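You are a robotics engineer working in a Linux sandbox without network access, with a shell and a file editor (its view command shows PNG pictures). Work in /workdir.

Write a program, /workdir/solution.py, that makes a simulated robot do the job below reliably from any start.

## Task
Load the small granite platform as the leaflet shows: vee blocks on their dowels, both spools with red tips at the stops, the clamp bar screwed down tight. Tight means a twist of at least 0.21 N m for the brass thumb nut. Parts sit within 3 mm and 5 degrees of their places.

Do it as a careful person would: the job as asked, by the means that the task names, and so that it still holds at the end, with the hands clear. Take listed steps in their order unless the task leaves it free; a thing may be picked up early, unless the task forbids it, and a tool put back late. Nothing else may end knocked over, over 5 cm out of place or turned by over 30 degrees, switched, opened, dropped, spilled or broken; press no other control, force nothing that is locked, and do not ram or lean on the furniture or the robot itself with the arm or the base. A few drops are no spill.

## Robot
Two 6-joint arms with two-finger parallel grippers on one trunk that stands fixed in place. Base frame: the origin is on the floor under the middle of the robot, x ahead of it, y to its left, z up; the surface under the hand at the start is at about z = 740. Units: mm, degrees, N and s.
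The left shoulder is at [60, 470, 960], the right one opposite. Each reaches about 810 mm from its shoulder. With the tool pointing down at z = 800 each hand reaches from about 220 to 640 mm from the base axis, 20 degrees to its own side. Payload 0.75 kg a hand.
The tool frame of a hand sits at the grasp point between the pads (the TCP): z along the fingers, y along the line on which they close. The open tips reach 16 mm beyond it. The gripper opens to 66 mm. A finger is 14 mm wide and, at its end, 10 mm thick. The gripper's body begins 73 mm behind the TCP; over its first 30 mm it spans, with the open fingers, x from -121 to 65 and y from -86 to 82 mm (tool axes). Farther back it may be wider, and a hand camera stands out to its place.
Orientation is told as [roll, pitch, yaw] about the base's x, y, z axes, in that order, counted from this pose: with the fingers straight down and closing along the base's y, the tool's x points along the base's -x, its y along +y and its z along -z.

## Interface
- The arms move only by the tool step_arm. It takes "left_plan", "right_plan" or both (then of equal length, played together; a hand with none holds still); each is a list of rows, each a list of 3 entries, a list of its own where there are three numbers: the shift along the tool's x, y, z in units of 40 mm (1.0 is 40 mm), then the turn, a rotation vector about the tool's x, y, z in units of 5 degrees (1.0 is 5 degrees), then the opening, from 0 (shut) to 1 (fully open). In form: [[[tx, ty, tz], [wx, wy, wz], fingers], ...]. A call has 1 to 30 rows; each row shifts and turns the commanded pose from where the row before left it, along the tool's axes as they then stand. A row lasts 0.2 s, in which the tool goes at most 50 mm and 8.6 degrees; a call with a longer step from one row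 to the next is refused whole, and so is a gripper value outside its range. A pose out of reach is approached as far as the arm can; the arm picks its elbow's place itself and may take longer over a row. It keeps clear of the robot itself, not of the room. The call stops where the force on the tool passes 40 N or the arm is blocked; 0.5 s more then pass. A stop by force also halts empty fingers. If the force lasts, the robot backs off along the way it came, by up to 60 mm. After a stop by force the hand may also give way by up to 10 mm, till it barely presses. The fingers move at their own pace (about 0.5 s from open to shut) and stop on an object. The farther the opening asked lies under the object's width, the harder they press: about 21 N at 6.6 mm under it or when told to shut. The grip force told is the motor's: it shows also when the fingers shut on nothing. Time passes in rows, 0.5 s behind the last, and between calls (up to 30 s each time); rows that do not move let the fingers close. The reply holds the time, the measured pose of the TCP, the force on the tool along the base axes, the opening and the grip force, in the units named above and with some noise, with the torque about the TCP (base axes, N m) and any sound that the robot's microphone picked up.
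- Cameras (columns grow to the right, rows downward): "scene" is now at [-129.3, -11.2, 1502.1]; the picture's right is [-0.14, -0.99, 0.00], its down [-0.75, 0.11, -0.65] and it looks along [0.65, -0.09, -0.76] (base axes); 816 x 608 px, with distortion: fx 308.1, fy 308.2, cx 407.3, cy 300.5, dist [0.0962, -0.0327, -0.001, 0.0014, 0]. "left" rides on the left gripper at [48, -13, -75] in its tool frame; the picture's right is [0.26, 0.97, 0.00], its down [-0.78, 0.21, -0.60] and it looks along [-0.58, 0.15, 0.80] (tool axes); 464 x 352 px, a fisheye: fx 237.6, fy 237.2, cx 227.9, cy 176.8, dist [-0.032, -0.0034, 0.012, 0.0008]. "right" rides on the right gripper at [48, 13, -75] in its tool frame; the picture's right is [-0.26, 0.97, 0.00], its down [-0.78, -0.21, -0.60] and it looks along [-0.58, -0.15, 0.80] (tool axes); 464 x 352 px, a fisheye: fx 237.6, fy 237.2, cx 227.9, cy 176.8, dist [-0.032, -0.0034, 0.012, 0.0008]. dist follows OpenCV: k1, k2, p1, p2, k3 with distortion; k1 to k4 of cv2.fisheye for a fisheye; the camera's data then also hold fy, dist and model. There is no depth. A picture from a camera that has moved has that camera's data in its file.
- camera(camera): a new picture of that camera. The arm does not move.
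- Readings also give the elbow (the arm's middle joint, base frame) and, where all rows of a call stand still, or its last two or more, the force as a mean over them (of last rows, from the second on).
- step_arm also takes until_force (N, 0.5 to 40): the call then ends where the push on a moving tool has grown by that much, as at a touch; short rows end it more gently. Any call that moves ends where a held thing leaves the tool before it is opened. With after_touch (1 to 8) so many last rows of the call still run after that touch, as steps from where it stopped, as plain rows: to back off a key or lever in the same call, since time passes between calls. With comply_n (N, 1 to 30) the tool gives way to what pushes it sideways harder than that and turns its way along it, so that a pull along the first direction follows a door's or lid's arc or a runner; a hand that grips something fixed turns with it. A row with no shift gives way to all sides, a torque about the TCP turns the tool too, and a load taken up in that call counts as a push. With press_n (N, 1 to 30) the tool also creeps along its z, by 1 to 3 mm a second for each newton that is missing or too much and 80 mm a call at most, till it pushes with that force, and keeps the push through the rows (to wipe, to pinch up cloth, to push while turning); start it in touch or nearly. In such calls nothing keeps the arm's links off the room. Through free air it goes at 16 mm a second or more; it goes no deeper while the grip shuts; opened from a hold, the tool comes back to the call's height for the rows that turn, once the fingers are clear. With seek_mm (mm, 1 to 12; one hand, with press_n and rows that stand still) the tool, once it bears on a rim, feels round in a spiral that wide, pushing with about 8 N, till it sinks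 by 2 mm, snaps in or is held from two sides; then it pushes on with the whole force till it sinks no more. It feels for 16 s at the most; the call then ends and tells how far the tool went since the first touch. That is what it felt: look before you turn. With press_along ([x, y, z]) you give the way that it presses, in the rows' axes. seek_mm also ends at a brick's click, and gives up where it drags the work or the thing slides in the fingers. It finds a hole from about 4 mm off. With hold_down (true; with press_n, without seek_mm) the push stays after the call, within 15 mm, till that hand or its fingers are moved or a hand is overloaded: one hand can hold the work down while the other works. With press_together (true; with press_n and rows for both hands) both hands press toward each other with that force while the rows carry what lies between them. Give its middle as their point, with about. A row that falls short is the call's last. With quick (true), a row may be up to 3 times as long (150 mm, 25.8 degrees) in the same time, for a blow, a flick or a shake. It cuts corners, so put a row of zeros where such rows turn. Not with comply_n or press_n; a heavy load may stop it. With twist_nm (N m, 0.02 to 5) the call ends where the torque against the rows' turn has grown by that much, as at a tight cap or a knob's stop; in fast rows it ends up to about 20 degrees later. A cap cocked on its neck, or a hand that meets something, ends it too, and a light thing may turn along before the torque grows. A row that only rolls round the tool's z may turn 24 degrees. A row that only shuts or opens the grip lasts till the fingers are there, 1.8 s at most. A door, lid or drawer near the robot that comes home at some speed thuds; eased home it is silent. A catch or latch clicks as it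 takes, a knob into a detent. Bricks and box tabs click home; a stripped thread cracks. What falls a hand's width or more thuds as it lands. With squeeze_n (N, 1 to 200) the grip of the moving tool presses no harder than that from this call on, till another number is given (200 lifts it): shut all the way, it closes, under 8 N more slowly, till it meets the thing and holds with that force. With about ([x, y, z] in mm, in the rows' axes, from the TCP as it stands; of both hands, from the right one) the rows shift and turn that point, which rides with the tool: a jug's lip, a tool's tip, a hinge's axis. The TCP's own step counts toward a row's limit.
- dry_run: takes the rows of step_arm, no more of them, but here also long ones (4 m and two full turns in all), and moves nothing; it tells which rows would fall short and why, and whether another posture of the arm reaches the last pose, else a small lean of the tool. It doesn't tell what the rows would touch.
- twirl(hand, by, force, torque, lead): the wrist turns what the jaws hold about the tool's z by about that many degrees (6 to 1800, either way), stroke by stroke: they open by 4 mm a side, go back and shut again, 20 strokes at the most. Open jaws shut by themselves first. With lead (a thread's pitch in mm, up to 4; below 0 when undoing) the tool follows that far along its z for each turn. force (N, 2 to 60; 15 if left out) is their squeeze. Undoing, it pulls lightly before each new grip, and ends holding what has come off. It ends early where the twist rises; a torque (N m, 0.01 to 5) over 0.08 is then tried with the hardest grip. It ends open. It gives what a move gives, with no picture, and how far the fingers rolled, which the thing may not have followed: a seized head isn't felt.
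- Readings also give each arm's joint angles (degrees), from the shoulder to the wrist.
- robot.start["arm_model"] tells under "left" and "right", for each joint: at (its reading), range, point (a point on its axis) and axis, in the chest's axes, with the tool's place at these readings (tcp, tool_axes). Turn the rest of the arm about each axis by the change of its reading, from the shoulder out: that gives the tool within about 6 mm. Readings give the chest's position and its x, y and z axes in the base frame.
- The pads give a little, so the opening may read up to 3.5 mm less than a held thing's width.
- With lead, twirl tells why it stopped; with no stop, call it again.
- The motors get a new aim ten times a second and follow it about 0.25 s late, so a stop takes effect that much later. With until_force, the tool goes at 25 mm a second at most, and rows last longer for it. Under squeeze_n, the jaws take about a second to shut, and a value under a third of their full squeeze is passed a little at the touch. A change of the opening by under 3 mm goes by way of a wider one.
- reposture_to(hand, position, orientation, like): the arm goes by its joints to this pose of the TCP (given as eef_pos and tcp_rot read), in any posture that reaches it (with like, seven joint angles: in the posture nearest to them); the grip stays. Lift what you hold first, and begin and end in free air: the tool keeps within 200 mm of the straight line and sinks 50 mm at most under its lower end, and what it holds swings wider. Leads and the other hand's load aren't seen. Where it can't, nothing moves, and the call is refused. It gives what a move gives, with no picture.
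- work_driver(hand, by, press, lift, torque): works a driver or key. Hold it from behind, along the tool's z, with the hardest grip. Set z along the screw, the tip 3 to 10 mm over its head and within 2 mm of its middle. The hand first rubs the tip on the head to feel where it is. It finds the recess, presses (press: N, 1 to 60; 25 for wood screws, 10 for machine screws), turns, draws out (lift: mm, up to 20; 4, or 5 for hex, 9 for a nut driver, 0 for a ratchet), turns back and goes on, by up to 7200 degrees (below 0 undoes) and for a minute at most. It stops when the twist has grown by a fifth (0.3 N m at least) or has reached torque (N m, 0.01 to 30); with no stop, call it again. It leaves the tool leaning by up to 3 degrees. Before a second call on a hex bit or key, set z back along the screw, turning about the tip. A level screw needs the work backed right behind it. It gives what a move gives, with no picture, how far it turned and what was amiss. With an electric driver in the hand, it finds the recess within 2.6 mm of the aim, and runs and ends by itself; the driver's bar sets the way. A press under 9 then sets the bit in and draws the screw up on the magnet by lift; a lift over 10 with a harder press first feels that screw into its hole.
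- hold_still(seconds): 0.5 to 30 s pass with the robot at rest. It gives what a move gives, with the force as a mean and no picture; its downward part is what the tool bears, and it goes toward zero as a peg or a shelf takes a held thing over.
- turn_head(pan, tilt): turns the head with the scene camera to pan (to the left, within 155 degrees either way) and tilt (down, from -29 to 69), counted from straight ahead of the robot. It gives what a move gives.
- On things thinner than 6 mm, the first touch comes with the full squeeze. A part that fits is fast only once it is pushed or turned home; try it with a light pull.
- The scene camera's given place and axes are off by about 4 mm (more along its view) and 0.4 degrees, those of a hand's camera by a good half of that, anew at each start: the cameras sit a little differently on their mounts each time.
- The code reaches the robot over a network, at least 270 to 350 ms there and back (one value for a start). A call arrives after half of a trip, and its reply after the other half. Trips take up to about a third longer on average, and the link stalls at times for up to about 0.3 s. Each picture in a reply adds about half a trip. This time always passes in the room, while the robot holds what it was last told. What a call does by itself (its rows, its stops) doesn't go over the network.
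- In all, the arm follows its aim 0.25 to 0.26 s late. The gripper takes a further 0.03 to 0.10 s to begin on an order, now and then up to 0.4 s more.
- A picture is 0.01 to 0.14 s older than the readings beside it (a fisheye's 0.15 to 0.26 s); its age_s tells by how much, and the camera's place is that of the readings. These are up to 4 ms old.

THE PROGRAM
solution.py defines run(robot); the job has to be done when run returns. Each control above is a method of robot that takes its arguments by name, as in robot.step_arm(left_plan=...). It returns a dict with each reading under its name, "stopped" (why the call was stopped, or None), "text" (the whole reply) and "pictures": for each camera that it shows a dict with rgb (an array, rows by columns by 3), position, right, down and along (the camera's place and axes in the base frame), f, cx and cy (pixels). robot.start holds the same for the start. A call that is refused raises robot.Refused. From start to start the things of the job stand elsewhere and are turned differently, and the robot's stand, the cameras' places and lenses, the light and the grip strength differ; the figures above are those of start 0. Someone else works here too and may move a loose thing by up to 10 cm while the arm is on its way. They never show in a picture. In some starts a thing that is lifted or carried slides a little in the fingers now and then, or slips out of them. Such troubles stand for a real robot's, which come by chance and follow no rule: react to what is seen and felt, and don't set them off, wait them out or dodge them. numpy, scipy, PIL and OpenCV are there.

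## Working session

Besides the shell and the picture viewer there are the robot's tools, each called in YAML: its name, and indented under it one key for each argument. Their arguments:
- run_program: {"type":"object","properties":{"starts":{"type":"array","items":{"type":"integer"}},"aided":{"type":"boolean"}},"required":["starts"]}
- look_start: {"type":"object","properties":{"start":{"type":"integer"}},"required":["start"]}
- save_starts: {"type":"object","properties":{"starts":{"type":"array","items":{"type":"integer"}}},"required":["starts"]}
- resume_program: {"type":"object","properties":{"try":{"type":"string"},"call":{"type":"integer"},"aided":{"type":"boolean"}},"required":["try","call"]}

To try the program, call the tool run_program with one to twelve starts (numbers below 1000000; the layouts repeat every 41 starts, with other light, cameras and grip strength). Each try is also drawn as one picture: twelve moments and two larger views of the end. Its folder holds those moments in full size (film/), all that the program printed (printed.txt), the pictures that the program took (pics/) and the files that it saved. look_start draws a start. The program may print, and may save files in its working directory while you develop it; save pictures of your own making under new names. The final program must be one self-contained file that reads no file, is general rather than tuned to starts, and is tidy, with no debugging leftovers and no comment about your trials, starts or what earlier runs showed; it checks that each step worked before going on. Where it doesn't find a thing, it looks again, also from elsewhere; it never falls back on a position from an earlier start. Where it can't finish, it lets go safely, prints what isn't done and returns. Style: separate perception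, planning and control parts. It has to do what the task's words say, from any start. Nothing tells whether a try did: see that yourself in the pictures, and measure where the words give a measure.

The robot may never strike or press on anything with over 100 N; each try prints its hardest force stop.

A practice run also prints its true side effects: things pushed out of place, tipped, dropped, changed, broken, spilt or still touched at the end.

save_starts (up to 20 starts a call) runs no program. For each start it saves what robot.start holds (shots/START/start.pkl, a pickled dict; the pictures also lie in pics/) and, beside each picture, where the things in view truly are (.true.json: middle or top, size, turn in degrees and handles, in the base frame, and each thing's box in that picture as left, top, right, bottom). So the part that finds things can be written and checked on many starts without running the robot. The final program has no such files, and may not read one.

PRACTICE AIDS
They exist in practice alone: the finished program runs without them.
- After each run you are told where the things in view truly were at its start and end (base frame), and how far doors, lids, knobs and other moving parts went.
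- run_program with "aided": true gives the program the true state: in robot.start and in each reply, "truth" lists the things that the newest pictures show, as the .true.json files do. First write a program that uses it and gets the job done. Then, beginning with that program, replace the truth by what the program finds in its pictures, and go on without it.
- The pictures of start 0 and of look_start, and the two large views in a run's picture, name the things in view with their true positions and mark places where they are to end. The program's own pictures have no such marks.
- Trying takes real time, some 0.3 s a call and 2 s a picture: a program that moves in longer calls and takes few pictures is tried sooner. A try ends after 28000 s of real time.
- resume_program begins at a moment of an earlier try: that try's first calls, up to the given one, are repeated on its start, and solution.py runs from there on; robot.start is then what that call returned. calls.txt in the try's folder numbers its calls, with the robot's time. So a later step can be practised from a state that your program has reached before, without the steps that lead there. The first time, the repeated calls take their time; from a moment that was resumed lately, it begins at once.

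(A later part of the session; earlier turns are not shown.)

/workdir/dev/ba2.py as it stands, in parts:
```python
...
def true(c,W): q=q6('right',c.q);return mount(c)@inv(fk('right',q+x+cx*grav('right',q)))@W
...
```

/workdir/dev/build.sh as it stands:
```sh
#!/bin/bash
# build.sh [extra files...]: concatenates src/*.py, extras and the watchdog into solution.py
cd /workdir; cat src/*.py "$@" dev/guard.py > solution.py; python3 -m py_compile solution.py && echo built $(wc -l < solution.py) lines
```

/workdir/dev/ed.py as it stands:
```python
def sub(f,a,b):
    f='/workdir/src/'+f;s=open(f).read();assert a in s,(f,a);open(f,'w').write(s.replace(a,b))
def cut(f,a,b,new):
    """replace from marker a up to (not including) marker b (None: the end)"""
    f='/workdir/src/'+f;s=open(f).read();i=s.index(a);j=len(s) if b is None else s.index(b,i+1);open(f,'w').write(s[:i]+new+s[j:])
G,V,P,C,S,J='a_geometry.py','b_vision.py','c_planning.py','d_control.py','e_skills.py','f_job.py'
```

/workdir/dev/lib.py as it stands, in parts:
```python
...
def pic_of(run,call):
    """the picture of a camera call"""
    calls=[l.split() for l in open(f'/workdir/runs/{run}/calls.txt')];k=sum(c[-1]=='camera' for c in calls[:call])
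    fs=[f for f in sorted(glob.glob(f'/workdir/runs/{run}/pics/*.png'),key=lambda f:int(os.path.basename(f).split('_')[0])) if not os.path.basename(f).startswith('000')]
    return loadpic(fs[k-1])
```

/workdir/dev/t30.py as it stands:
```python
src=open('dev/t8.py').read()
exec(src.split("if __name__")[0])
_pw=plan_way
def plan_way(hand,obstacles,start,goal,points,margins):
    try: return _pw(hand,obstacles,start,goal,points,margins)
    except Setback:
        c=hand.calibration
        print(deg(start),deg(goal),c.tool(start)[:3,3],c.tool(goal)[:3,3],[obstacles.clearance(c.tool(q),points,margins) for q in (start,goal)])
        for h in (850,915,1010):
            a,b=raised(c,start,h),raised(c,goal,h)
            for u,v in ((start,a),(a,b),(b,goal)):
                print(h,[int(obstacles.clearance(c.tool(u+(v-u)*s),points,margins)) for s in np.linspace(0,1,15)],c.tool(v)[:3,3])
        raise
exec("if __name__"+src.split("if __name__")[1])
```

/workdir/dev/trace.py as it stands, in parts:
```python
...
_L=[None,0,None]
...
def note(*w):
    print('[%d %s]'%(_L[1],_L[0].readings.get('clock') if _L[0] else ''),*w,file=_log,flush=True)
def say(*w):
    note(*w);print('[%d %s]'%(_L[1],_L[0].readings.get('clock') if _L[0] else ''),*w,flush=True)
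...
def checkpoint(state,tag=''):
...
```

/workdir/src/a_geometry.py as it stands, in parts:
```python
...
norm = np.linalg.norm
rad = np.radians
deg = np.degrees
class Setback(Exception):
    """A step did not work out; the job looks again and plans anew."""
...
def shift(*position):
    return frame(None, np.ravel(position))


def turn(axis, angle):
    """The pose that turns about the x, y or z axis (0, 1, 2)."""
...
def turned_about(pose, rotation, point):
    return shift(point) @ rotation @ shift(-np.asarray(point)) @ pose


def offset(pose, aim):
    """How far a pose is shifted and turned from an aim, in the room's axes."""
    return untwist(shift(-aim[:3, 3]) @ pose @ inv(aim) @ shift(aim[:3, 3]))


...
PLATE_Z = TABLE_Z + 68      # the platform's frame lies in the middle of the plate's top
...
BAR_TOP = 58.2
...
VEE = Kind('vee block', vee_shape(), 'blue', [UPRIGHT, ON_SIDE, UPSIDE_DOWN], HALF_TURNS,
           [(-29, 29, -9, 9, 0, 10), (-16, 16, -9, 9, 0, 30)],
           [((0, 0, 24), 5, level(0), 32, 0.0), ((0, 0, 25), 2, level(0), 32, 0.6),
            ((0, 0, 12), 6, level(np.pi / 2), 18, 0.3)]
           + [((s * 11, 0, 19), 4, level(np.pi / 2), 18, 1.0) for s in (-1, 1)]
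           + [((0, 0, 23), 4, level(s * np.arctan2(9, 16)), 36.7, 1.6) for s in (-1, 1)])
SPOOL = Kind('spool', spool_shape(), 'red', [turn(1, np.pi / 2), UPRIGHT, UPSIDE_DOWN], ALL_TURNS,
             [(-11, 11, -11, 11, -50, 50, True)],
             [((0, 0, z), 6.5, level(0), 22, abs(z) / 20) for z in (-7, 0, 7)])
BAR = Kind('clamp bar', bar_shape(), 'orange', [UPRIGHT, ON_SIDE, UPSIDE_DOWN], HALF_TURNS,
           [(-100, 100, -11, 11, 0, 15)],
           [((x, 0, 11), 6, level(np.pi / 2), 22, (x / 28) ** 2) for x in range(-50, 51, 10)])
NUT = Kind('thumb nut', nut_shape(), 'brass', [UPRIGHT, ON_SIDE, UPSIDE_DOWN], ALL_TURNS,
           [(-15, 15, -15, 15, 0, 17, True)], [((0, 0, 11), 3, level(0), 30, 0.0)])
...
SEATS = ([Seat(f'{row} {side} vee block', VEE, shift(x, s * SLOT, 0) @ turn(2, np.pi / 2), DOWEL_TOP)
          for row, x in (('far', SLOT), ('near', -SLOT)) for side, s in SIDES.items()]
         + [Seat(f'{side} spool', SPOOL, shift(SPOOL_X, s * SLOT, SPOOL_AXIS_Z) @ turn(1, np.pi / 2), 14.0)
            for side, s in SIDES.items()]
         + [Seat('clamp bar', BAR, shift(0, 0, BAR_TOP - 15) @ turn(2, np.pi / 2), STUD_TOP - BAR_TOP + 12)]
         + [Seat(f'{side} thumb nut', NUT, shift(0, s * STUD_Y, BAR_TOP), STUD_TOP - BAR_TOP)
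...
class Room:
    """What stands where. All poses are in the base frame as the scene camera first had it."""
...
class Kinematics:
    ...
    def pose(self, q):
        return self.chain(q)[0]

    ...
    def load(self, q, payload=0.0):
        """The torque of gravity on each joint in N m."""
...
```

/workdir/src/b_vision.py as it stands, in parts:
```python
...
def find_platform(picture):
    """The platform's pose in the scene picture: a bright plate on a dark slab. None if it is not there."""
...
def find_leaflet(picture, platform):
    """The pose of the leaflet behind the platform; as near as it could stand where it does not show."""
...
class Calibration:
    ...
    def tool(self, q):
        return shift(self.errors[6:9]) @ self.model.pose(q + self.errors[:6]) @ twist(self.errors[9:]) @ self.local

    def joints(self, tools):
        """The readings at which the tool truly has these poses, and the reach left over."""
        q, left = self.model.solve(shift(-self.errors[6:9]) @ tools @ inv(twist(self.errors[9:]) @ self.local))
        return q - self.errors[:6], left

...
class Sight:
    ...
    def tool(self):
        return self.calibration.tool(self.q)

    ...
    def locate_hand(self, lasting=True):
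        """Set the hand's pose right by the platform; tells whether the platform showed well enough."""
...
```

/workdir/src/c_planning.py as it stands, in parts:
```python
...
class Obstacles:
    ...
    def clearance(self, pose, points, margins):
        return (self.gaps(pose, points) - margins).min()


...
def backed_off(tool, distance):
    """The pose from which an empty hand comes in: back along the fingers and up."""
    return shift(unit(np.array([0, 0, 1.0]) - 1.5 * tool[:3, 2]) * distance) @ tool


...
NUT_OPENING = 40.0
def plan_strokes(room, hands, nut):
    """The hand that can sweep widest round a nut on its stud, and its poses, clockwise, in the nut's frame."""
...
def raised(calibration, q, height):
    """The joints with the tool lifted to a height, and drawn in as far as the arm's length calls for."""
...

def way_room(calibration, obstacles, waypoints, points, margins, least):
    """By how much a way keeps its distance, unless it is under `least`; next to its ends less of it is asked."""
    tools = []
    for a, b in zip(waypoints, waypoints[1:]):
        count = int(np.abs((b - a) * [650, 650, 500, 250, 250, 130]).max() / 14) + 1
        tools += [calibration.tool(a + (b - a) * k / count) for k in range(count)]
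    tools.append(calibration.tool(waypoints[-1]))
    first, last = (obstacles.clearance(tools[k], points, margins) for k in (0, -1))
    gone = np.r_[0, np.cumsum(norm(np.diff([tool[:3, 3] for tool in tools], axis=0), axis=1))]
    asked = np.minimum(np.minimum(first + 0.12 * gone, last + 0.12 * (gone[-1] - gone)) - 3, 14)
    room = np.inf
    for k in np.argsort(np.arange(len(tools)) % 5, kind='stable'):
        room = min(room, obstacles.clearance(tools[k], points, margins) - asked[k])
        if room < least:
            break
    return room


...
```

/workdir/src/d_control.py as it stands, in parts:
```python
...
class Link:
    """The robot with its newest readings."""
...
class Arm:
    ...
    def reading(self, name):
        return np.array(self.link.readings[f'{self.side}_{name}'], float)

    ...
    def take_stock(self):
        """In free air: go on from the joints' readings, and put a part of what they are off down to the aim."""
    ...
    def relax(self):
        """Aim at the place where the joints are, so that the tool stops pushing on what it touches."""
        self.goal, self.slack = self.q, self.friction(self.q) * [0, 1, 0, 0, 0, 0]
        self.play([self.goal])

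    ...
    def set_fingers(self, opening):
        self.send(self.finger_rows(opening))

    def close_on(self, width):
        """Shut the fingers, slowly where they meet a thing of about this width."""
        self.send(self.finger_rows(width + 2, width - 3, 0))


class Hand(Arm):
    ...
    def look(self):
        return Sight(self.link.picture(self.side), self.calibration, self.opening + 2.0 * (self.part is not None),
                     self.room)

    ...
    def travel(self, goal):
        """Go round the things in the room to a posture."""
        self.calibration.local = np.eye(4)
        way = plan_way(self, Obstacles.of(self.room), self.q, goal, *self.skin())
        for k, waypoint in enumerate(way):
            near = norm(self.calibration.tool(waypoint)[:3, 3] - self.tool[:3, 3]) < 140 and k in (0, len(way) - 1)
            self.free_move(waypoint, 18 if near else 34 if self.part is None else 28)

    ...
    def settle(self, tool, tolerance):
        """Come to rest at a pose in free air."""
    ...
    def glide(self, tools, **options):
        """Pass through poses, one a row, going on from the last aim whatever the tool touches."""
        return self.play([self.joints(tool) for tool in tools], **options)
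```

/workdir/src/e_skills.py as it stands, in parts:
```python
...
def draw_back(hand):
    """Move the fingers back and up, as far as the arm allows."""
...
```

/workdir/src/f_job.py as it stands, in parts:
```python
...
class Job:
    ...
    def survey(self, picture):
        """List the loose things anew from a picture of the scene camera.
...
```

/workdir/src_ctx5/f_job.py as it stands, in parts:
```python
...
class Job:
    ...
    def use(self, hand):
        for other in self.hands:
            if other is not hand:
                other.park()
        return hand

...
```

```bash
cd /workdir; cat > /tmp/e4.py <<'E'
exec(open('/workdir/dev/ed.py').read())
cut(P,"def way_room(",None,'''def way_room(calibration, obstacles, waypoints, points, margins, wish, least):
    """By how much a way keeps the distance `wish`, unless that is under `least`; next to its ends less is asked."""
    tools = []
    for a, b in zip(waypoints, waypoints[1:]):
        count = int(np.abs((b - a) * [650, 650, 500, 250, 250, 130]).max() / 14) + 1
        tools += [calibration.tool(a + (b - a) * k / count) for k in range(count)]
    tools.append(calibration.tool(waypoints[-1]))
    first, last = (obstacles.clearance(tools[k], points, margins) for k in (0, -1))
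    gone = np.r_[0, np.cumsum(norm(np.diff([tool[:3, 3] for tool in tools], axis=0), axis=1))] * wish / 120
    asked = np.minimum(np.minimum(first + gone, last + gone[-1] - gone) - 3, wish)
    room = np.inf
    for k in np.argsort(np.arange(len(tools)) % 5, kind='stable'):
        room = min(room, obstacles.clearance(tools[k], points, margins) - asked[k])
        if room < least:
            break
    return room


def plan_way(hand, obstacles, start, goal, points, margins):
    """Joint waypoints from one posture to another, as low over the things in between as may be."""
    calibration, ways = hand.calibration, [[goal]]
    for rung, height in itertools.product((400, 60), (800, 850, 890, 915, 940, 975, 1010)):
        down_to_start, last = ([raised(calibration, q, z) for z in np.arange(height, calibration.tool(q)[2, 3] + 8, -rung)]
                               for q in (start, goal))
        first = down_to_start[::-1]
        ways += [way + [goal] for way in ([last, first, first + last] if first and last else [first + last]) if way]
        ways += [first + [hand.home] + last + [goal]] * (height > 950)
    for wish in (14, 5):
        best = (-4.0, None)
        for way in ways:
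            room = way_room(calibration, obstacles, [start] + way, points, margins, wish, best[0])
            if room >= 0:
                return way
            best = max(best, (room, way), key=lambda found: found[0])
        if best[1] is not None:
            return best[1]
    raise Setback(f'no clear way for the {hand.side} hand')
''')
E
python3 /tmp/e4.py; cat > dev/t31.py <<'E'
exec(open('dev/lib.py').read())
NAMES={'blue vee block':VEE,'red-tipped spool':SPOOL,'orange clamp bar':BAR,'brass thumb nut':NUT}
for s in map(int,sys.argv[1:]):
    run=f'022_start{s}';pic=pic_of(run,5)
    job=Job.__new__(Job);W=find_platform(pic);job.room=Room(W,find_leaflet(pic,W));t=time.time();job.survey(pic);t=time.time()-t
    th={}
    for f in glob.glob(f'shots/{s}/pics/*.true.json'):
        for x in json.load(open(f))['things']: th[tuple(x['centre'])]=x
    out=[]
    for p in job.room.loose:
        out.append('%s:%d'%(p.kind.name[:3],min([norm(p.middle-x['centre']) for x in th.values() if NAMES.get(x['name']) is p.kind],default=999)))
    pl=[x for x in th.values() if 'pallet' in x['name']][0];P_=job.room.pallet
    print(s,out,'pallet',None if P_ is None else (P_[:2,3]-pl['centre'][:2],round((deg(np.arctan2(P_[1,0],P_[0,0]))-pl['yaw']+90)%180-90)),'%.1f'%t)
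E
python3 dev/t31.py 1 2 5 6 7 8 9 18 & python3 dev/t30.py 11 | cut -c1-150; wait
```

```text
1 ['vee:2', 'vee:2', 'vee:2', 'vee:3', 'spo:3', 'spo:2', 'cla:3', 'thu:3', 'thu:4'] pallet (array([-0.68,  2.88]), 0) 0.9
2 ['vee:6', 'vee:6', 'vee:5', 'vee:7', 'spo:4', 'spo:4', 'cla:8', 'thu:5', 'thu:5'] pallet (array([-6.28,  3.23]), 1) 1.0
5 ['vee:5', 'vee:6', 'vee:7', 'vee:5', 'spo:5', 'spo:6', 'cla:6', 'thu:5', 'thu:6'] pallet (array([-0.2 ,  5.92]), 0) 1.2
6 ['vee:9', 'vee:7', 'vee:11', 'vee:7', 'spo:7', 'spo:4', 'cla:5', 'thu:6', 'thu:7'] pallet (array([2.22, 4.73]), 1) 0.9
7 ['vee:9', 'vee:8', 'vee:9', 'vee:9', 'spo:8', 'spo:9', 'cla:8', 'thu:10', 'thu:10'] pallet (array([-9.86, -3.52]), 0) 0.8
8 ['vee:4', 'vee:4', 'vee:4', 'vee:5', 'spo:4', 'spo:3', 'cla:4', 'thu:4', 'thu:4'] pallet (array([ 2.37, -3.22]), 0) 0.9
9 ['vee:9', 'vee:9', 'vee:9', 'vee:8', 'spo:7', 'spo:9', 'cla:8', 'thu:9', 'thu:8'] pallet (array([ 1.3 , -8.61]), 0) 0.8
18 ['vee:2', 'vee:2', 'vee:3', 'vee:3', 'spo:3', 'spo:3', 'cla:2', 'thu:5', 'thu:4'] pallet (array([-2.93, -0.95]), 0) 1.0
start 11 [505. -41.]
    far left vee block right pinch 6 ang 330 tilt 30 30 left 88 30  cost 2.4 SEAT way 3 1.3 0.3
    far right vee block left pinch 0 ang 0 tilt 0 0 left 312 110  cost 2.9 [324.  55.] way 2 4.5 0.1
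    far right vee block right pinch 0 ang 25 tilt 25 25 left 89 49 cam up cost 1.3 SEAT way 3 0.2 0.2
    near left vee block left pinch 0 ang 25 tilt 25 25 left 152 34 cam up cost 0.5 SEAT way 3 0.1 0.3
    near right vee block left pinch 3 ang 320 tilt 40 39 left 151 30  cost 2.4 SEAT way 5 0.1 0.9
    left spool left pinch 1 ang 50 tilt 50 40 left 104 267  cost 4.3 [468. 319.] way 3 4.3 0.2
    left spool left pinch 0 ang 115 tilt 24 28 left 86 53 cam up cost 1.0 SEAT way 3 0.2 0.2
    right spool right pinch 1 ang 50 tilt 50 40 left 313 269  cost 4.0 [ 444. -257.] way 3 2.7 0.2
    right spool right pinch 1 ang 100 tilt 10 10 left 132 35  cost 0.1 SEAT way 3 0.0 0.2
    clamp bar right pinch 6 ang 20 tilt 19 20 left 162 35 cam up cost 0.5 SEAT way 3 0.0 0.2
    left thumb nut right pinch 0 ang 325 tilt 35 35 left 201 34  cost 1.0 SEAT way 4 0.2 1.0
    right thumb nut right pinch 0 ang 5 tilt 4 4 left 349 39  cost 0.0 SEAT way 2 0.0 0.1
```

```bash
cd /workdir; tail -qn1 runs/022_start*/printed.txt; cat dev/guard.py; cat > dev/full.py <<'E'

LIMIT=6500
_step=Job.step
def _traced(self):
    checkpoint(self,'step');return _step(self)
Job.step=_traced
_fill,_tighten=Job.fill,Job.tighten
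def _f(self,seat): _fill(self,seat);say('filled',seat.name)
def _t(self,seat): _tighten(self,seat);say('tight',seat.name)
Job.fill,Job.tighten=_f,_t
MOST_SETBACKS=9
_call2=Link.call
_T={}
def _truthful(self,name,**a):
    r=_call2(self,name,**a);t=r.get('truth')
    if t is not None:
        t=t.get('things',t) if isinstance(t,dict) else t
        for x in t:
            key=str({k:v for k,v in x.items() if k not in('box','size','foot_top_z')})
            if _T.get(key,-9)<_L[1]-40: note('        TRUE',key.replace('.0','').replace("'",''))
            _T[key]=_L[1]
        self.readings.pop('truth',None);_T['last']=t
    return r
Link.call=_truthful
E
cat > dev/exp.py <<'E'

_work=Job.work
def _w(self):
    _work(self)
    if len(self.tight)==2:
        say('JOB DONE');experiment(self)
Job.work=_w
def experiment(job):
    nut=job.room.seated[SEATS[-2]]
    hand,sweep=plan_strokes(job.room,job.hands,nut);job.use(hand)
    S=shift(nut.pose[0,3],nut.pose[1,3],PLATE_Z+BAR_TOP);g=sweep[min(len(sweep)-1,max(5,len(sweep)//2))]
    hand.travel(hand.joints(backed_off(S@g,45)));hand.set_fingers(NUT_OPENING);hand.look().locate_hand()
    hand.settle(backed_off(S@g,18),2.5);hand.look();hand.settle(S@g,2.0);hand.take_stock();hand.close_on(30)
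    start=hand.tool
    for angle in list(range(0,25,2))+list(range(22,-18,-2)):
        hand.glide([turned_about(start,turn(2,rad(angle)),S[:3,3])],keenness=25)
        T,ax=hand.reading('ft_torque'),hand.tool[:3,2];F=hand.reading('ft_force');arm=(hand.tool[:3,3]-S[:3,3])/1000
        yaw=[x['yaw'] for x in _T.get('last',[]) if 'nut' in x['name'] and abs(x['centre'][1]-S[1,3])<30]
        note('EXP',angle,'hand %.1f'%deg(offset(hand.tool,start)[5]),'nut',yaw,'Tz %.2f axis %.2f stud %.2f'%(T[2],T@ax/ax[2],(T+np.cross(arm,F))[2]),F,hand.opening,hand.reading('grasp_force'),'tilt %d'%deg(np.arccos(-ax[2])))
        if hand.opening<25: break
    hand.relax();hand.set_fingers(NUT_OPENING);draw_back(hand)
E
dev/build.sh dev/trace.py dev/full.py dev/exp.py
```

```text
real 2163 cpu 306
real 1547 cpu 172
real 1659 cpu 187
real 436 cpu 175
real 415 cpu 181
real 1323 cpu 463
real 1833 cpu 238
real 1815 cpu 396


import os as _os, sys as _sys, threading as _threading, time as _time, traceback as _traceback
_plain_run = run


def run(robot):
    def _bite():
        print('WATCHDOG', flush=True)
        for f in _sys._current_frames().values():
            print(''.join(_traceback.format_stack(f)[-6:]), flush=True)
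        _os._exit(3)
    dog = _threading.Timer(globals().get('LIMIT', 900), _bite)
    dog.daemon = True
    dog.start()
    t0 = _time.time()
    try:
        _plain_run(robot)
    finally:
        dog.cancel()
        print('real', round(_time.time() - t0), 'cpu', round(_time.process_time()), flush=True)
built 2312 lines
```

run_program:
  starts: [0,3,4,5,6,7,10,11,12,13,14,15]
  aided: true

```text
start 0: the program ran to its end; ended at 174 s after 44 calls; force stops 0; side effects: none; picture: runs/023_start0/film.png
truly, at the start (base frame, mm): blue vee block middle [349.0, 316.0, 755.0], turned 57.0 degrees; blue vee block middle [305.0, 144.0, 755.0], turned 158.0 degrees; blue vee block middle [477.0, 176.0, 755.0], turned -23.0 degrees; blue vee block middle [378.0, 89.0, 755.0], turned 134.0 degrees; red-tipped spool middle [347.0, -19.0, 803.0], turned -115.0 degrees; red-tipped spool middle [318.0, -83.0, 803.0], turned -115.0 degrees; orange clamp bar middle [418.0, -339.0, 747.0], turned 81.0 degrees; brass thumb nut middle [282.0, -447.0, 748.0], turned 137.0 degrees; brass thumb nut middle [534.0, -240.0, 748.0], turned 51.0 degrees; twin spool pallet middle [332.0, -51.0, 757.0], turned -115.0 degrees
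truly, at the end (base frame, mm): blue vee block middle [349.0, 316.0, 755.0], turned 57.0 degrees; blue vee block middle [513.0, 19.0, 817.0], turned -5.0 degrees; blue vee block middle [477.0, 176.0, 755.0], turned -23.0 degrees; blue vee block middle [378.0, 89.0, 755.0], turned 134.0 degrees; red-tipped spool middle [347.0, -19.0, 803.0], turned -115.0 degrees; red-tipped spool middle [318.0, -83.0, 803.0], turned -115.0 degrees; orange clamp bar middle [418.0, -339.0, 747.0], turned 81.0 degrees; brass thumb nut middle [282.0, -447.0, 748.0], turned 137.0 degrees; brass thumb nut middle [534.0, -240.0, 748.0], turned 51.0 degrees; new element middle [375.0, 730.0, 771.0], turned -90.0 degrees
setback: the right hand stopped: stopped in row 4 (right hand): the held thing left the tool; the commanded pose is now the measured one
setback: no grip on the vee block was found
setback: no grip on the vee block was found
setback: no grip on the vee block was found
setback: no grip on the vee block was found
setback: no grip on the vee block was found
setback: no grip on the vee block was found
setback: no grip on the vee block was found
setback: no grip on the vee block was found
setback: no grip on the vee block was found
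not done: the far left vee block is not in place; the far right vee block is not in place; the near left vee block is not in place; the near right vee block is not in place; the left spool is not in place; the right spool is not in place; the clamp bar is not in place; the left thumb nut is not in place; the right thumb nut is not in place
real 388 cpu 108

start 3: the program ran to its end; ended at 1288 s after 524 calls; force stops 0; side effects: none; picture: runs/023_start3/film.png
truly, at the start (base frame, mm): blue vee block middle [324.0, 222.0, 755.0], turned 103.0 degrees; blue vee block middle [316.0, 88.0, 755.0], turned 38.0 degrees; blue vee block middle [503.0, 200.0, 755.0], turned 73.0 degrees; blue vee block middle [429.0, 166.0, 755.0], turned 128.0 degrees; red-tipped spool middle [284.0, -55.0, 803.0], turned -83.0 degrees; red-tipped spool middle [292.0, -124.0, 803.0], turned -83.0 degrees; orange clamp bar middle [344.0, -380.0, 747.0], turned -117.0 degrees; brass thumb nut middle [366.0, 17.0, 748.0], turned 20.0 degrees; brass thumb nut middle [476.0, -299.0, 748.0], turned 98.0 degrees; twin spool pallet middle [288.0, -90.0, 757.0], turned -83.0 degrees; leaflet middle [713.0, 36.0, 873.0], turned -95.0 degrees
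truly, at the end (base frame, mm): blue vee block middle [457.0, -2.0, 823.0], turned -90.0 degrees; blue vee block middle [533.0, -78.0, 823.0], turned -90.0 degrees; blue vee block middle [457.0, -78.0, 823.0], turned 90.0 degrees; blue vee block middle [533.0, -2.0, 823.0], turned 90.0 degrees; red-tipped spool middle [496.0, -2.0, 840.0], turned 90.0 degrees; red-tipped spool middle [496.0, -78.0, 841.0], turned 90.0 degrees; orange clamp bar middle [495.0, -40.0, 859.0], turned 90.0 degrees; brass thumb nut middle [495.0, 48.0, 875.0], turned 2.0 degrees; brass thumb nut middle [495.0, -128.0, 875.0], turned -88.0 degrees; new element middle [375.0, 730.0, 771.0], turned -90.0 degrees; twin spool pallet middle [288.0, -90.0, 757.0], turned -83.0 degrees
[47 117.0] filled far left vee block
[76 183.8] filled far right vee block
[123 266.4] filled near left vee block
setback: the vee block is not where it was
[170 384.8] filled near right vee block
[230 552.0] filled left spool
[282 681.5] filled right spool
[311 742.4] filled clamp bar
[341 802.3] filled left thumb nut
[380 949.1] tight left thumb nut
[436 1079.1] filled right thumb nut
[471 1207.6] tight right thumb nut
[480 1229.9] JOB DONE
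The platform is loaded and both nuts are tight.
real 2184 cpu 274

start 4: the program ran to its end; ended at 1382 s after 575 calls; force stops 0; side effects: none; picture: runs/023_start4/film.png
truly, at the start (base frame, mm): blue vee block middle [350.0, 383.0, 755.0], turned -33.0 degrees; blue vee block middle [427.0, 239.0, 755.0], turned -52.0 degrees; blue vee block middle [639.0, 333.0, 755.0], turned -1.0 degrees; blue vee block middle [401.0, 95.0, 755.0], turned -80.0 degrees; red-tipped spool middle [373.0, -15.0, 803.0], turned -104.0 degrees; red-tipped spool middle [356.0, -83.0, 803.0], turned -104.0 degrees; orange clamp bar middle [439.0, -308.0, 747.0], turned 94.0 degrees; brass thumb nut middle [621.0, -288.0, 748.0], turned -163.0 degrees; brass thumb nut middle [522.0, -168.0, 748.0], turned -1.0 degrees; twin spool pallet middle [364.0, -49.0, 757.0], turned -104.0 degrees
truly, at the end (base frame, mm): blue vee block middle [507.0, 48.0, 823.0], turned -90.0 degrees; blue vee block middle [583.0, 48.0, 823.0], turned 90.0 degrees; blue vee block middle [507.0, -28.0, 823.0], turned -90.0 degrees; blue vee block middle [583.0, -28.0, 823.0], turned -90.0 degrees; red-tipped spool middle [546.0, 48.0, 840.0], turned 90.0 degrees; red-tipped spool middle [546.0, -28.0, 840.0], turned -90.0 degrees; orange clamp bar middle [545.0, 10.0, 859.0], turned -90.0 degrees; brass thumb nut middle [545.0, -78.0, 875.0], turned -144.0 degrees; brass thumb nut middle [545.0, 98.0, 875.0], turned -6.0 degrees; new element middle [425.0, 780.0, 771.0], turned -90.0 degrees
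[52 140.0] filled far left vee block
[95 252.7] filled far right vee block
[124 308.1] filled near left vee block
[159 376.0] filled near right vee block
setback: the left hand stopped: stopped in row 7 (left hand): the held thing left the tool; the commanded pose is now the measured one
setback: the spool is not where it was
[249 600.4] filled left spool
[308 759.1] filled right spool
[347 844.7] filled clamp bar
[405 948.5] filled left thumb nut
[444 1095.5] tight left thumb nut
[481 1149.1] filled right thumb nut
[520 1294.9] tight right thumb nut
[530 1321.9] JOB DONE
The platform is loaded and both nuts are tight.
real 2302 cpu 298

start 5: the program ran to its end; ended at 1460 s after 580 calls; force stops 0; side effects: none; picture: runs/023_start5/film.png
truly, at the start (base frame, mm): blue vee block middle [376.0, 343.0, 755.0], turned 56.0 degrees; blue vee block middle [301.0, 115.0, 755.0], turned 45.0 degrees; blue vee block middle [367.0, 249.0, 755.0], turned 31.0 degrees; blue vee block middle [480.0, 143.0, 755.0], turned 12.0 degrees; red-tipped spool middle [351.0, -18.0, 803.0], turned -104.0 degrees; red-tipped spool middle [334.0, -86.0, 803.0], turned -104.0 degrees; orange clamp bar middle [466.0, -307.0, 747.0], turned -22.0 degrees; brass thumb nut middle [565.0, -209.0, 748.0], turned -146.0 degrees; brass thumb nut middle [336.0, -203.0, 748.0], turned 54.0 degrees; twin spool pallet middle [343.0, -52.0, 757.0], turned -104.0 degrees
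truly, at the end (base frame, mm): blue vee block middle [533.0, -78.0, 823.0], turned -90.0 degrees; blue vee block middle [457.0, -2.0, 823.0], turned 90.0 degrees; blue vee block middle [533.0, -2.0, 823.0], turned 90.0 degrees; blue vee block middle [457.0, -78.0, 823.0], turned -90.0 degrees; red-tipped spool middle [496.0, -2.0, 840.0], turned -90.0 degrees; red-tipped spool middle [496.0, -78.0, 841.0], turned 90.0 degrees; orange clamp bar middle [496.0, -39.0, 859.0], turned 90.0 degrees; brass thumb nut middle [495.0, -128.0, 875.0], turned -92.0 degrees; brass thumb nut middle [495.0, 48.0, 875.0], turned 174.0 degrees; new element middle [375.0, 730.0, 771.0], turned -90.0 degrees
[51 142.2] filled far left vee block
setback: the vee block is not where it was
[143 328.7] filled far right vee block
[177 399.2] filled near left vee block
[232 529.1] filled near right vee block
[286 672.8] filled left spool
[343 828.7] filled right spool
[376 904.5] filled clamp bar
[403 957.4] filled left thumb nut
[440 1107.5] tight left thumb nut
[491 1228.5] filled right thumb nut
[527 1375.5] tight right thumb nut
[536 1400.7] JOB DONE
The platform is loaded and both nuts are tight.
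real 2253 cpu 274

start 6: the program ran to its end; ended at 1278 s after 536 calls; force stops 0; side effects: none; picture: runs/023_start6/film.png
truly, at the start (base frame, mm): blue vee block middle [442.0, 337.0, 755.0], turned -88.0 degrees; blue vee block middle [262.0, 362.0, 755.0], turned 73.0 degrees; blue vee block middle [329.0, 347.0, 755.0], turned 176.0 degrees; blue vee block middle [316.0, 282.0, 755.0], turned 121.0 degrees; red-tipped spool middle [324.0, 159.0, 803.0], turned -84.0 degrees; red-tipped spool middle [331.0, 89.0, 803.0], turned -84.0 degrees; orange clamp bar middle [383.0, -182.0, 747.0], turned -68.0 degrees; brass thumb nut middle [497.0, -158.0, 748.0], turned -143.0 degrees; brass thumb nut middle [474.0, -359.0, 748.0], turned -145.0 degrees; twin spool pallet middle [328.0, 124.0, 757.0], turned -84.0 degrees
truly, at the end (base frame, mm): blue vee block middle [457.0, 48.0, 823.0], turned 90.0 degrees; blue vee block middle [457.0, -28.0, 823.0], turned -90.0 degrees; blue vee block middle [533.0, 48.0, 823.0], turned -90.0 degrees; blue vee block middle [533.0, -28.0, 823.0], turned -90.0 degrees; red-tipped spool middle [496.0, 48.0, 841.0], turned 90.0 degrees; red-tipped spool middle [496.0, -28.0, 841.0], turned 90.0 degrees; orange clamp bar middle [494.0, 9.0, 859.0], turned -90.0 degrees; brass thumb nut middle [495.0, -78.0, 875.0], turned -136.0 degrees; brass thumb nut middle [495.0, 98.0, 875.0], turned -6.0 degrees; twin spool pallet middle [328.0, 124.0, 757.0], turned -84.0 degrees; new element middle [375.0, 780.0, 771.0], turned -90.0 degrees
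[46 98.9] filled far left vee block
[79 169.5] filled far right vee block
[108 222.9] filled near left vee block
[142 280.1] filled near right vee block
[191 405.4] filled left spool
[241 538.7] filled right spool
[282 619.7] filled clamp bar
[341 763.5] filled left thumb nut
[374 893.9] tight left thumb nut
[435 1040.7] filled right thumb nut
[481 1189.7] tight right thumb nut
[491 1217.1] JOB DONE
The platform is loaded and both nuts are tight.
real 2020 cpu 248

start 7: the program ran to its end; ended at 955 s after 342 calls; force stops 1, the hardest at 40 N; side effects: none; picture: runs/023_start7/film.png
truly, at the start (base frame, mm): blue vee block middle [429.0, 411.0, 755.0], turned -32.0 degrees; blue vee block middle [357.0, 315.0, 755.0], turned 158.0 degrees; blue vee block middle [587.0, 483.0, 755.0], turned 111.0 degrees; blue vee block middle [466.0, 316.0, 755.0], turned 25.0 degrees; red-tipped spool middle [333.0, 110.0, 803.0], turned -84.0 degrees; red-tipped spool middle [341.0, 40.0, 803.0], turned -84.0 degrees; orange clamp bar middle [422.0, 47.0, 747.0], turned 96.0 degrees; brass thumb nut middle [586.0, -127.0, 748.0], turned -28.0 degrees; brass thumb nut middle [427.0, -219.0, 748.0], turned 26.0 degrees; twin spool pallet middle [337.0, 75.0, 757.0], turned -84.0 degrees
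truly, at the end (base frame, mm): blue vee block middle [583.0, 148.0, 823.0], turned -90.0 degrees; blue vee block middle [583.0, 72.0, 823.0], turned -90.0 degrees; blue vee block middle [507.0, 148.0, 823.0], turned 90.0 degrees; blue vee block middle [507.0, 72.0, 823.0], turned 90.0 degrees; red-tipped spool middle [546.0, 148.0, 840.0], turned 90.0 degrees; red-tipped spool middle [546.0, 72.0, 840.0], turned 90.0 degrees; orange clamp bar middle [444.0, 47.0, 747.0], turned 90.0 degrees; brass thumb nut middle [586.0, -127.0, 748.0], turned -28.0 degrees; brass thumb nut middle [427.0, -219.0, 748.0], turned 26.0 degrees; twin spool pallet middle [337.0, 75.0, 757.0], turned -84.0 degrees
[49 102.8] filled far left vee block
[83 167.8] filled far right vee block
[114 220.1] filled near left vee block
[142 280.5] filled near right vee block
[197 418.3] filled left spool
[246 533.5] filled right spool
setback: the grip on the clamp bar is not as planned
setback: the left hand does not get to its place
setback: the left hand met something: stopped in row 3 (left hand): the force on the tool passed its limit at 40 N (the readings are from after the stop); the commanded pose is now the measured one
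setback: the grip on the clamp bar is not as planned
setback: no grip on the clamp bar was found
setback: no grip on the clamp bar was found
setback: no grip on the clamp bar was found
setback: no grip on the clamp bar was found
setback: no grip on the clamp bar was found
setback: no grip on the clamp bar was found
not done: the clamp bar is not in place; the left thumb nut is not in place; the right thumb nut is not in place
real 1724 cpu 382

start 10: the program ran to its end; ended at 1337 s after 607 calls; force stops 0; side effects: none; picture: runs/023_start10/film.png
truly, at the start (base frame, mm): blue vee block middle [332.0, 280.0, 755.0], turned 42.0 degrees; blue vee block middle [415.0, 309.0, 755.0], turned 88.0 degrees; blue vee block middle [375.0, 432.0, 755.0], turned -12.0 degrees; blue vee block middle [473.0, 316.0, 755.0], turned -54.0 degrees; red-tipped spool middle [341.0, 127.0, 803.0], turned -75.0 degrees; red-tipped spool middle [358.0, 59.0, 803.0], turned -75.0 degrees; orange clamp bar middle [337.0, -136.0, 747.0], turned -66.0 degrees; brass thumb nut middle [444.0, -84.0, 748.0], turned 175.0 degrees; brass thumb nut middle [592.0, -127.0, 748.0], turned -23.0 degrees; twin spool pallet middle [350.0, 93.0, 757.0], turned -75.0 degrees
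truly, at the end (base frame, mm): blue vee block middle [507.0, 72.0, 823.0], turned -90.0 degrees; blue vee block middle [507.0, 148.0, 823.0], turned 90.0 degrees; blue vee block middle [583.0, 148.0, 823.0], turned -90.0 degrees; blue vee block middle [583.0, 72.0, 823.0], turned 90.0 degrees; red-tipped spool middle [547.0, 148.0, 841.0], turned 90.0 degrees; red-tipped spool middle [547.0, 72.0, 841.0], turned -90.0 degrees; orange clamp bar middle [545.0, 110.0, 859.0], turned -90.0 degrees; brass thumb nut middle [545.0, 198.0, 875.0], turned -137.0 degrees; brass thumb nut middle [532.0, -128.0, 748.0], turned -14.0 degrees; twin spool pallet middle [350.0, 93.0, 757.0], turned -75.0 degrees
[45 95.7] filled far left vee block
[80 160.9] filled far right vee block
[106 206.4] filled near left vee block
[132 253.7] filled near right vee block
setback: the spool is not in the fingers
setback: the spool is not in the fingers
[217 441.2] filled left spool
setback: the spool is not in the fingers
setback: the spool is not in the fingers
setback: the spool is not in the fingers
setback: the spool is not in the fingers
setback: the spool is not in the fingers
setback: the spool is not in the fingers
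setback: the spool is not in the fingers
[372 776.9] filled right spool
[409 845.9] filled clamp bar
[517 1096.4] filled left thumb nut
[551 1231.6] tight left thumb nut
setback: the thumb nut does not go on
not done: the right thumb nut is not in place
real 2198 cpu 305

start 11: the program ran to its end; ended at 1314 s after 547 calls; force stops 0; side effects: none; picture: runs/023_start11/film.png
truly, at the start (base frame, mm): blue vee block middle [297.0, 304.0, 755.0], turned 52.0 degrees; blue vee block middle [294.0, 71.0, 755.0], turned 169.0 degrees; blue vee block middle [371.0, 249.0, 755.0], turned -83.0 degrees; blue vee block middle [447.0, 151.0, 755.0], turned -102.0 degrees; red-tipped spool middle [285.0, -82.0, 803.0], turned -85.0 degrees; red-tipped spool middle [291.0, -152.0, 803.0], turned -85.0 degrees; orange clamp bar middle [388.0, -312.0, 747.0], turned 3.0 degrees; brass thumb nut middle [280.0, -388.0, 748.0], turned -153.0 degrees; brass thumb nut middle [386.0, -165.0, 748.0], turned -3.0 degrees; twin spool pallet middle [288.0, -117.0, 757.0], turned -85.0 degrees; leaflet middle [704.0, -26.0, 873.0], turned -93.0 degrees
truly, at the end (base frame, mm): blue vee block middle [457.0, -2.0, 823.0], turned -90.0 degrees; blue vee block middle [533.0, -2.0, 823.0], turned 90.0 degrees; blue vee block middle [533.0, -78.0, 823.0], turned 90.0 degrees; blue vee block middle [457.0, -78.0, 823.0], turned -90.0 degrees; red-tipped spool middle [496.0, -2.0, 840.0], turned 90.0 degrees; red-tipped spool middle [496.0, -78.0, 840.0], turned 90.0 degrees; orange clamp bar middle [494.0, -41.0, 859.0], turned -90.0 degrees; brass thumb nut middle [495.0, -128.0, 875.0], turned 110.0 degrees; brass thumb nut middle [495.0, 48.0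, 875.0], turned -151.0 degrees; new element middle [375.0, 730.0, 771.0], turned -90.0 degrees; twin spool pallet middle [288.0, -117.0, 757.0], turned -85.0 degrees
[46 98.5] filled far left vee block
[98 208.7] filled far right vee block
[126 261.4] filled near left vee block
[156 331.5] filled near right vee block
[208 469.0] filled left spool
[259 602.9] filled right spool
[294 679.2] filled clamp bar
setback: the nut has not caught on its stud
[397 903.6] filled left thumb nut
[433 1040.7] tight left thumb nut
[459 1097.0] filled right thumb nut
[494 1232.9] tight right thumb nut
[503 1256.7] JOB DONE
The platform is loaded and both nuts are tight.
real 2049 cpu 231

start 12: the program ran to its end; ended at 1280 s after 548 calls; force stops 0; side effects: none; picture: runs/023_start12/film.png
truly, at the start (base frame, mm): blue vee block middle [373.0, 380.0, 755.0], turned -106.0 degrees; blue vee block middle [340.0, 244.0, 755.0], turned 166.0 degrees; blue vee block middle [518.0, 357.0, 755.0], turned 100.0 degrees; blue vee block middle [423.0, 272.0, 755.0], turned 136.0 degrees; red-tipped spool middle [346.0, 149.0, 803.0], turned -94.0 degrees; red-tipped spool middle [342.0, 80.0, 803.0], turned -94.0 degrees; orange clamp bar middle [371.0, -81.0, 747.0], turned -38.0 degrees; brass thumb nut middle [590.0, -144.0, 748.0], turned -152.0 degrees; brass thumb nut middle [519.0, -209.0, 748.0], turned 68.0 degrees; twin spool pallet middle [344.0, 115.0, 757.0], turned -94.0 degrees
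truly, at the end (base frame, mm): blue vee block middle [583.0, 72.0, 823.0], turned 90.0 degrees; blue vee block middle [583.0, 148.0, 823.0], turned -90.0 degrees; blue vee block middle [507.0, 148.0, 823.0], turned 90.0 degrees; blue vee block middle [507.0, 72.0, 823.0], turned 90.0 degrees; red-tipped spool middle [547.0, 148.0, 840.0], turned 90.0 degrees; red-tipped spool middle [547.0, 72.0, 840.0], turned -90.0 degrees; orange clamp bar middle [545.0, 110.0, 859.0], turned -90.0 degrees; brass thumb nut middle [545.0, 22.0, 875.0], turned -152.0 degrees; brass thumb nut middle [545.0, 198.0, 875.0], turned 33.0 degrees; twin spool pallet middle [344.0, 114.0, 757.0], turned -94.0 degrees
[46 105.8] filled far left vee block
[78 165.6] filled far right vee block
[110 219.9] filled near left vee block
[137 268.1] filled near right vee block
[194 412.4] filled left spool
[246 546.1] filled right spool
[281 624.3] filled clamp bar
[337 758.5] filled left thumb nut
[378 888.7] tight left thumb nut
[430 1009.1] filled right thumb nut
[493 1197.1] tight right thumb nut
[503 1218.9] JOB DONE
The platform is loaded and both nuts are tight.
real 1978 cpu 218

start 13: the program ran to its end; ended at 1409 s after 675 calls; force stops 0; side effects: none; picture: runs/023_start13/film.png
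truly, at the start (base frame, mm): blue vee block middle [399.0, 402.0, 755.0], turned -42.0 degrees; blue vee block middle [331.0, 227.0, 755.0], turned -9.0 degrees; blue vee block middle [593.0, 192.0, 755.0], turned 104.0 degrees; blue vee block middle [494.0, 235.0, 755.0], turned 46.0 degrees; red-tipped spool middle [379.0, 64.0, 803.0], turned -88.0 degrees; red-tipped spool middle [382.0, -6.0, 803.0], turned -88.0 degrees; orange clamp bar middle [471.0, -288.0, 747.0], turned -104.0 degrees; brass thumb nut middle [428.0, -130.0, 748.0], turned -40.0 degrees; brass thumb nut middle [382.0, -202.0, 748.0], turned 174.0 degrees; twin spool pallet middle [381.0, 29.0, 757.0], turned -88.0 degrees
truly, at the end (base frame, mm): blue vee block middle [583.0, 48.0, 823.0], turned 90.0 degrees; blue vee block middle [583.0, -28.0, 823.0], turned 90.0 degrees; blue vee block middle [438.0, 32.0, 762.0], turned 77.0 degrees; blue vee block middle [507.0, 48.0, 823.0], turned 90.0 degrees; red-tipped spool middle [379.0, 64.0, 803.0], turned -88.0 degrees; red-tipped spool middle [382.0, -5.0, 803.0], turned -88.0 degrees; orange clamp bar middle [471.0, -288.0, 747.0], turned -104.0 degrees; brass thumb nut middle [428.0, -130.0, 748.0], turned -40.0 degrees; brass thumb nut middle [382.0, -202.0, 748.0], turned 174.0 degrees
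[50 124.7] filled far left vee block
[79 203.6] filled far right vee block
setback: the left hand stopped: stopped in row 6 (left hand): the held thing left the tool; the commanded pose is now the measured one
setback: the vee block is not where it was
setback: the vee block is not in the fingers
setback: the vee block does not get to its seat
setback: the vee block does not get to its seat
setback: the vee block does not get to its seat
setback: the vee block does not get to its seat
setback: the vee block does not get to its seat
[670 1366.0] filled near left vee block
setback: no grip on the vee block was found
setback: no grip on the vee block was found
not done: the near right vee block is not in place; the left spool is not in place; the right spool is not in place; the clamp bar is not in place; the left thumb nut is not in place; the right thumb nut is not in place
real 2188 cpu 398

start 14: the program ran to its end; ended at 1321 s after 546 calls; force stops 0; side effects: none; picture: runs/023_start14/film.png
truly, at the start (base frame, mm): blue vee block middle [416.0, 310.0, 755.0], turned -161.0 degrees; blue vee block middle [383.0, 192.0, 755.0], turned -39.0 degrees; blue vee block middle [530.0, 334.0, 755.0], turned 24.0 degrees; blue vee block middle [545.0, 171.0, 755.0], turned -49.0 degrees; red-tipped spool middle [364.0, 86.0, 803.0], turned -81.0 degrees; red-tipped spool middle [375.0, 17.0, 803.0], turned -81.0 degrees; orange clamp bar middle [390.0, -390.0, 747.0], turned 81.0 degrees; brass thumb nut middle [396.0, -195.0, 748.0], turned 56.0 degrees; brass thumb nut middle [325.0, -276.0, 748.0], turned -114.0 degrees; twin spool pallet middle [370.0, 52.0, 757.0], turned -81.0 degrees
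truly, at the end (base frame, mm): blue vee block middle [507.0, -2.0, 823.0], turned 90.0 degrees; blue vee block middle [583.0, -78.0, 823.0], turned -90.0 degrees; blue vee block middle [583.0, -2.0, 823.0], turned -90.0 degrees; blue vee block middle [507.0, -78.0, 823.0], turned -90.0 degrees; red-tipped spool middle [546.0, -78.0, 841.0], turned 90.0 degrees; red-tipped spool middle [546.0, -2.0, 840.0], turned -90.0 degrees; orange clamp bar middle [546.0, -39.0, 859.0], turned 90.0 degrees; brass thumb nut middle [545.0, -128.0, 875.0], turned 160.0 degrees; brass thumb nut middle [545.0, 48.0, 875.0], turned 159.0 degrees; new element middle [425.0, 730.0, 771.0], turned -90.0 degrees
[73 159.4] filled far left vee block
[127 278.0] filled far right vee block
[156 338.1] filled near left vee block
[208 443.0] filled near right vee block
[259 585.5] filled left spool
[314 737.1] filled right spool
[345 804.4] filled clamp bar
[371 857.5] filled left thumb nut
[418 1023.4] tight left thumb nut
[453 1093.2] filled right thumb nut
[493 1243.7] tight right thumb nut
[502 1266.0] JOB DONE
The platform is loaded and both nuts are tight.
real 2024 cpu 206

start 15: the program ran to its end; ended at 1288 s after 515 calls; force stops 0; side effects: none; picture: runs/023_start15/film.png
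truly, at the start (base frame, mm): blue vee block middle [342.0, 224.0, 755.0], turned -108.0 degrees; blue vee block middle [298.0, 105.0, 755.0], turned 39.0 degrees; blue vee block middle [449.0, 350.0, 755.0], turned -131.0 degrees; blue vee block middle [580.0, 187.0, 755.0], turned -107.0 degrees; red-tipped spool middle [327.0, -4.0, 803.0], turned -95.0 degrees; red-tipped spool middle [321.0, -74.0, 803.0], turned -95.0 degrees; orange clamp bar middle [486.0, -297.0, 747.0], turned 65.0 degrees; brass thumb nut middle [358.0, -432.0, 748.0], turned -57.0 degrees; brass thumb nut middle [312.0, -248.0, 748.0], turned 29.0 degrees; twin spool pallet middle [324.0, -39.0, 757.0], turned -95.0 degrees; leaflet middle [694.0, -170.0, 873.0], turned -91.0 degrees
truly, at the end (base frame, mm): blue vee block middle [457.0, -2.0, 823.0], turned 90.0 degrees; blue vee block middle [457.0, -78.0, 823.0], turned 90.0 degrees; blue vee block middle [533.0, -2.0, 823.0], turned -90.0 degrees; blue vee block middle [533.0, -78.0, 823.0], turned -90.0 degrees; red-tipped spool middle [496.0, -2.0, 840.0], turned -90.0 degrees; red-tipped spool middle [496.0, -78.0, 841.0], turned 90.0 degrees; orange clamp bar middle [495.0, -40.0, 859.0], turned 90.0 degrees; brass thumb nut middle [495.0, -128.0, 875.0], turned -82.0 degrees; brass thumb nut middle [495.0, 48.0, 875.0], turned -112.0 degrees; new element middle [375.0, 730.0, 771.0], turned -90.0 degrees
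[47 111.8] filled far left vee block
[75 188.0] filled far right vee block
[105 250.9] filled near left vee block
[133 308.1] filled near right vee block
setback: the spool is not in the fingers
setback: the spool is not where it was
[202 498.4] filled left spool
[256 635.4] filled right spool
[298 722.1] filled clamp bar
[324 772.7] filled left thumb nut
[364 926.2] tight left thumb nut
[421 1060.5] filled right thumb nut
[462 1205.8] tight right thumb nut
[471 1229.2] JOB DONE
The platform is loaded and both nuts are tight.
real 2060 cpu 239
```

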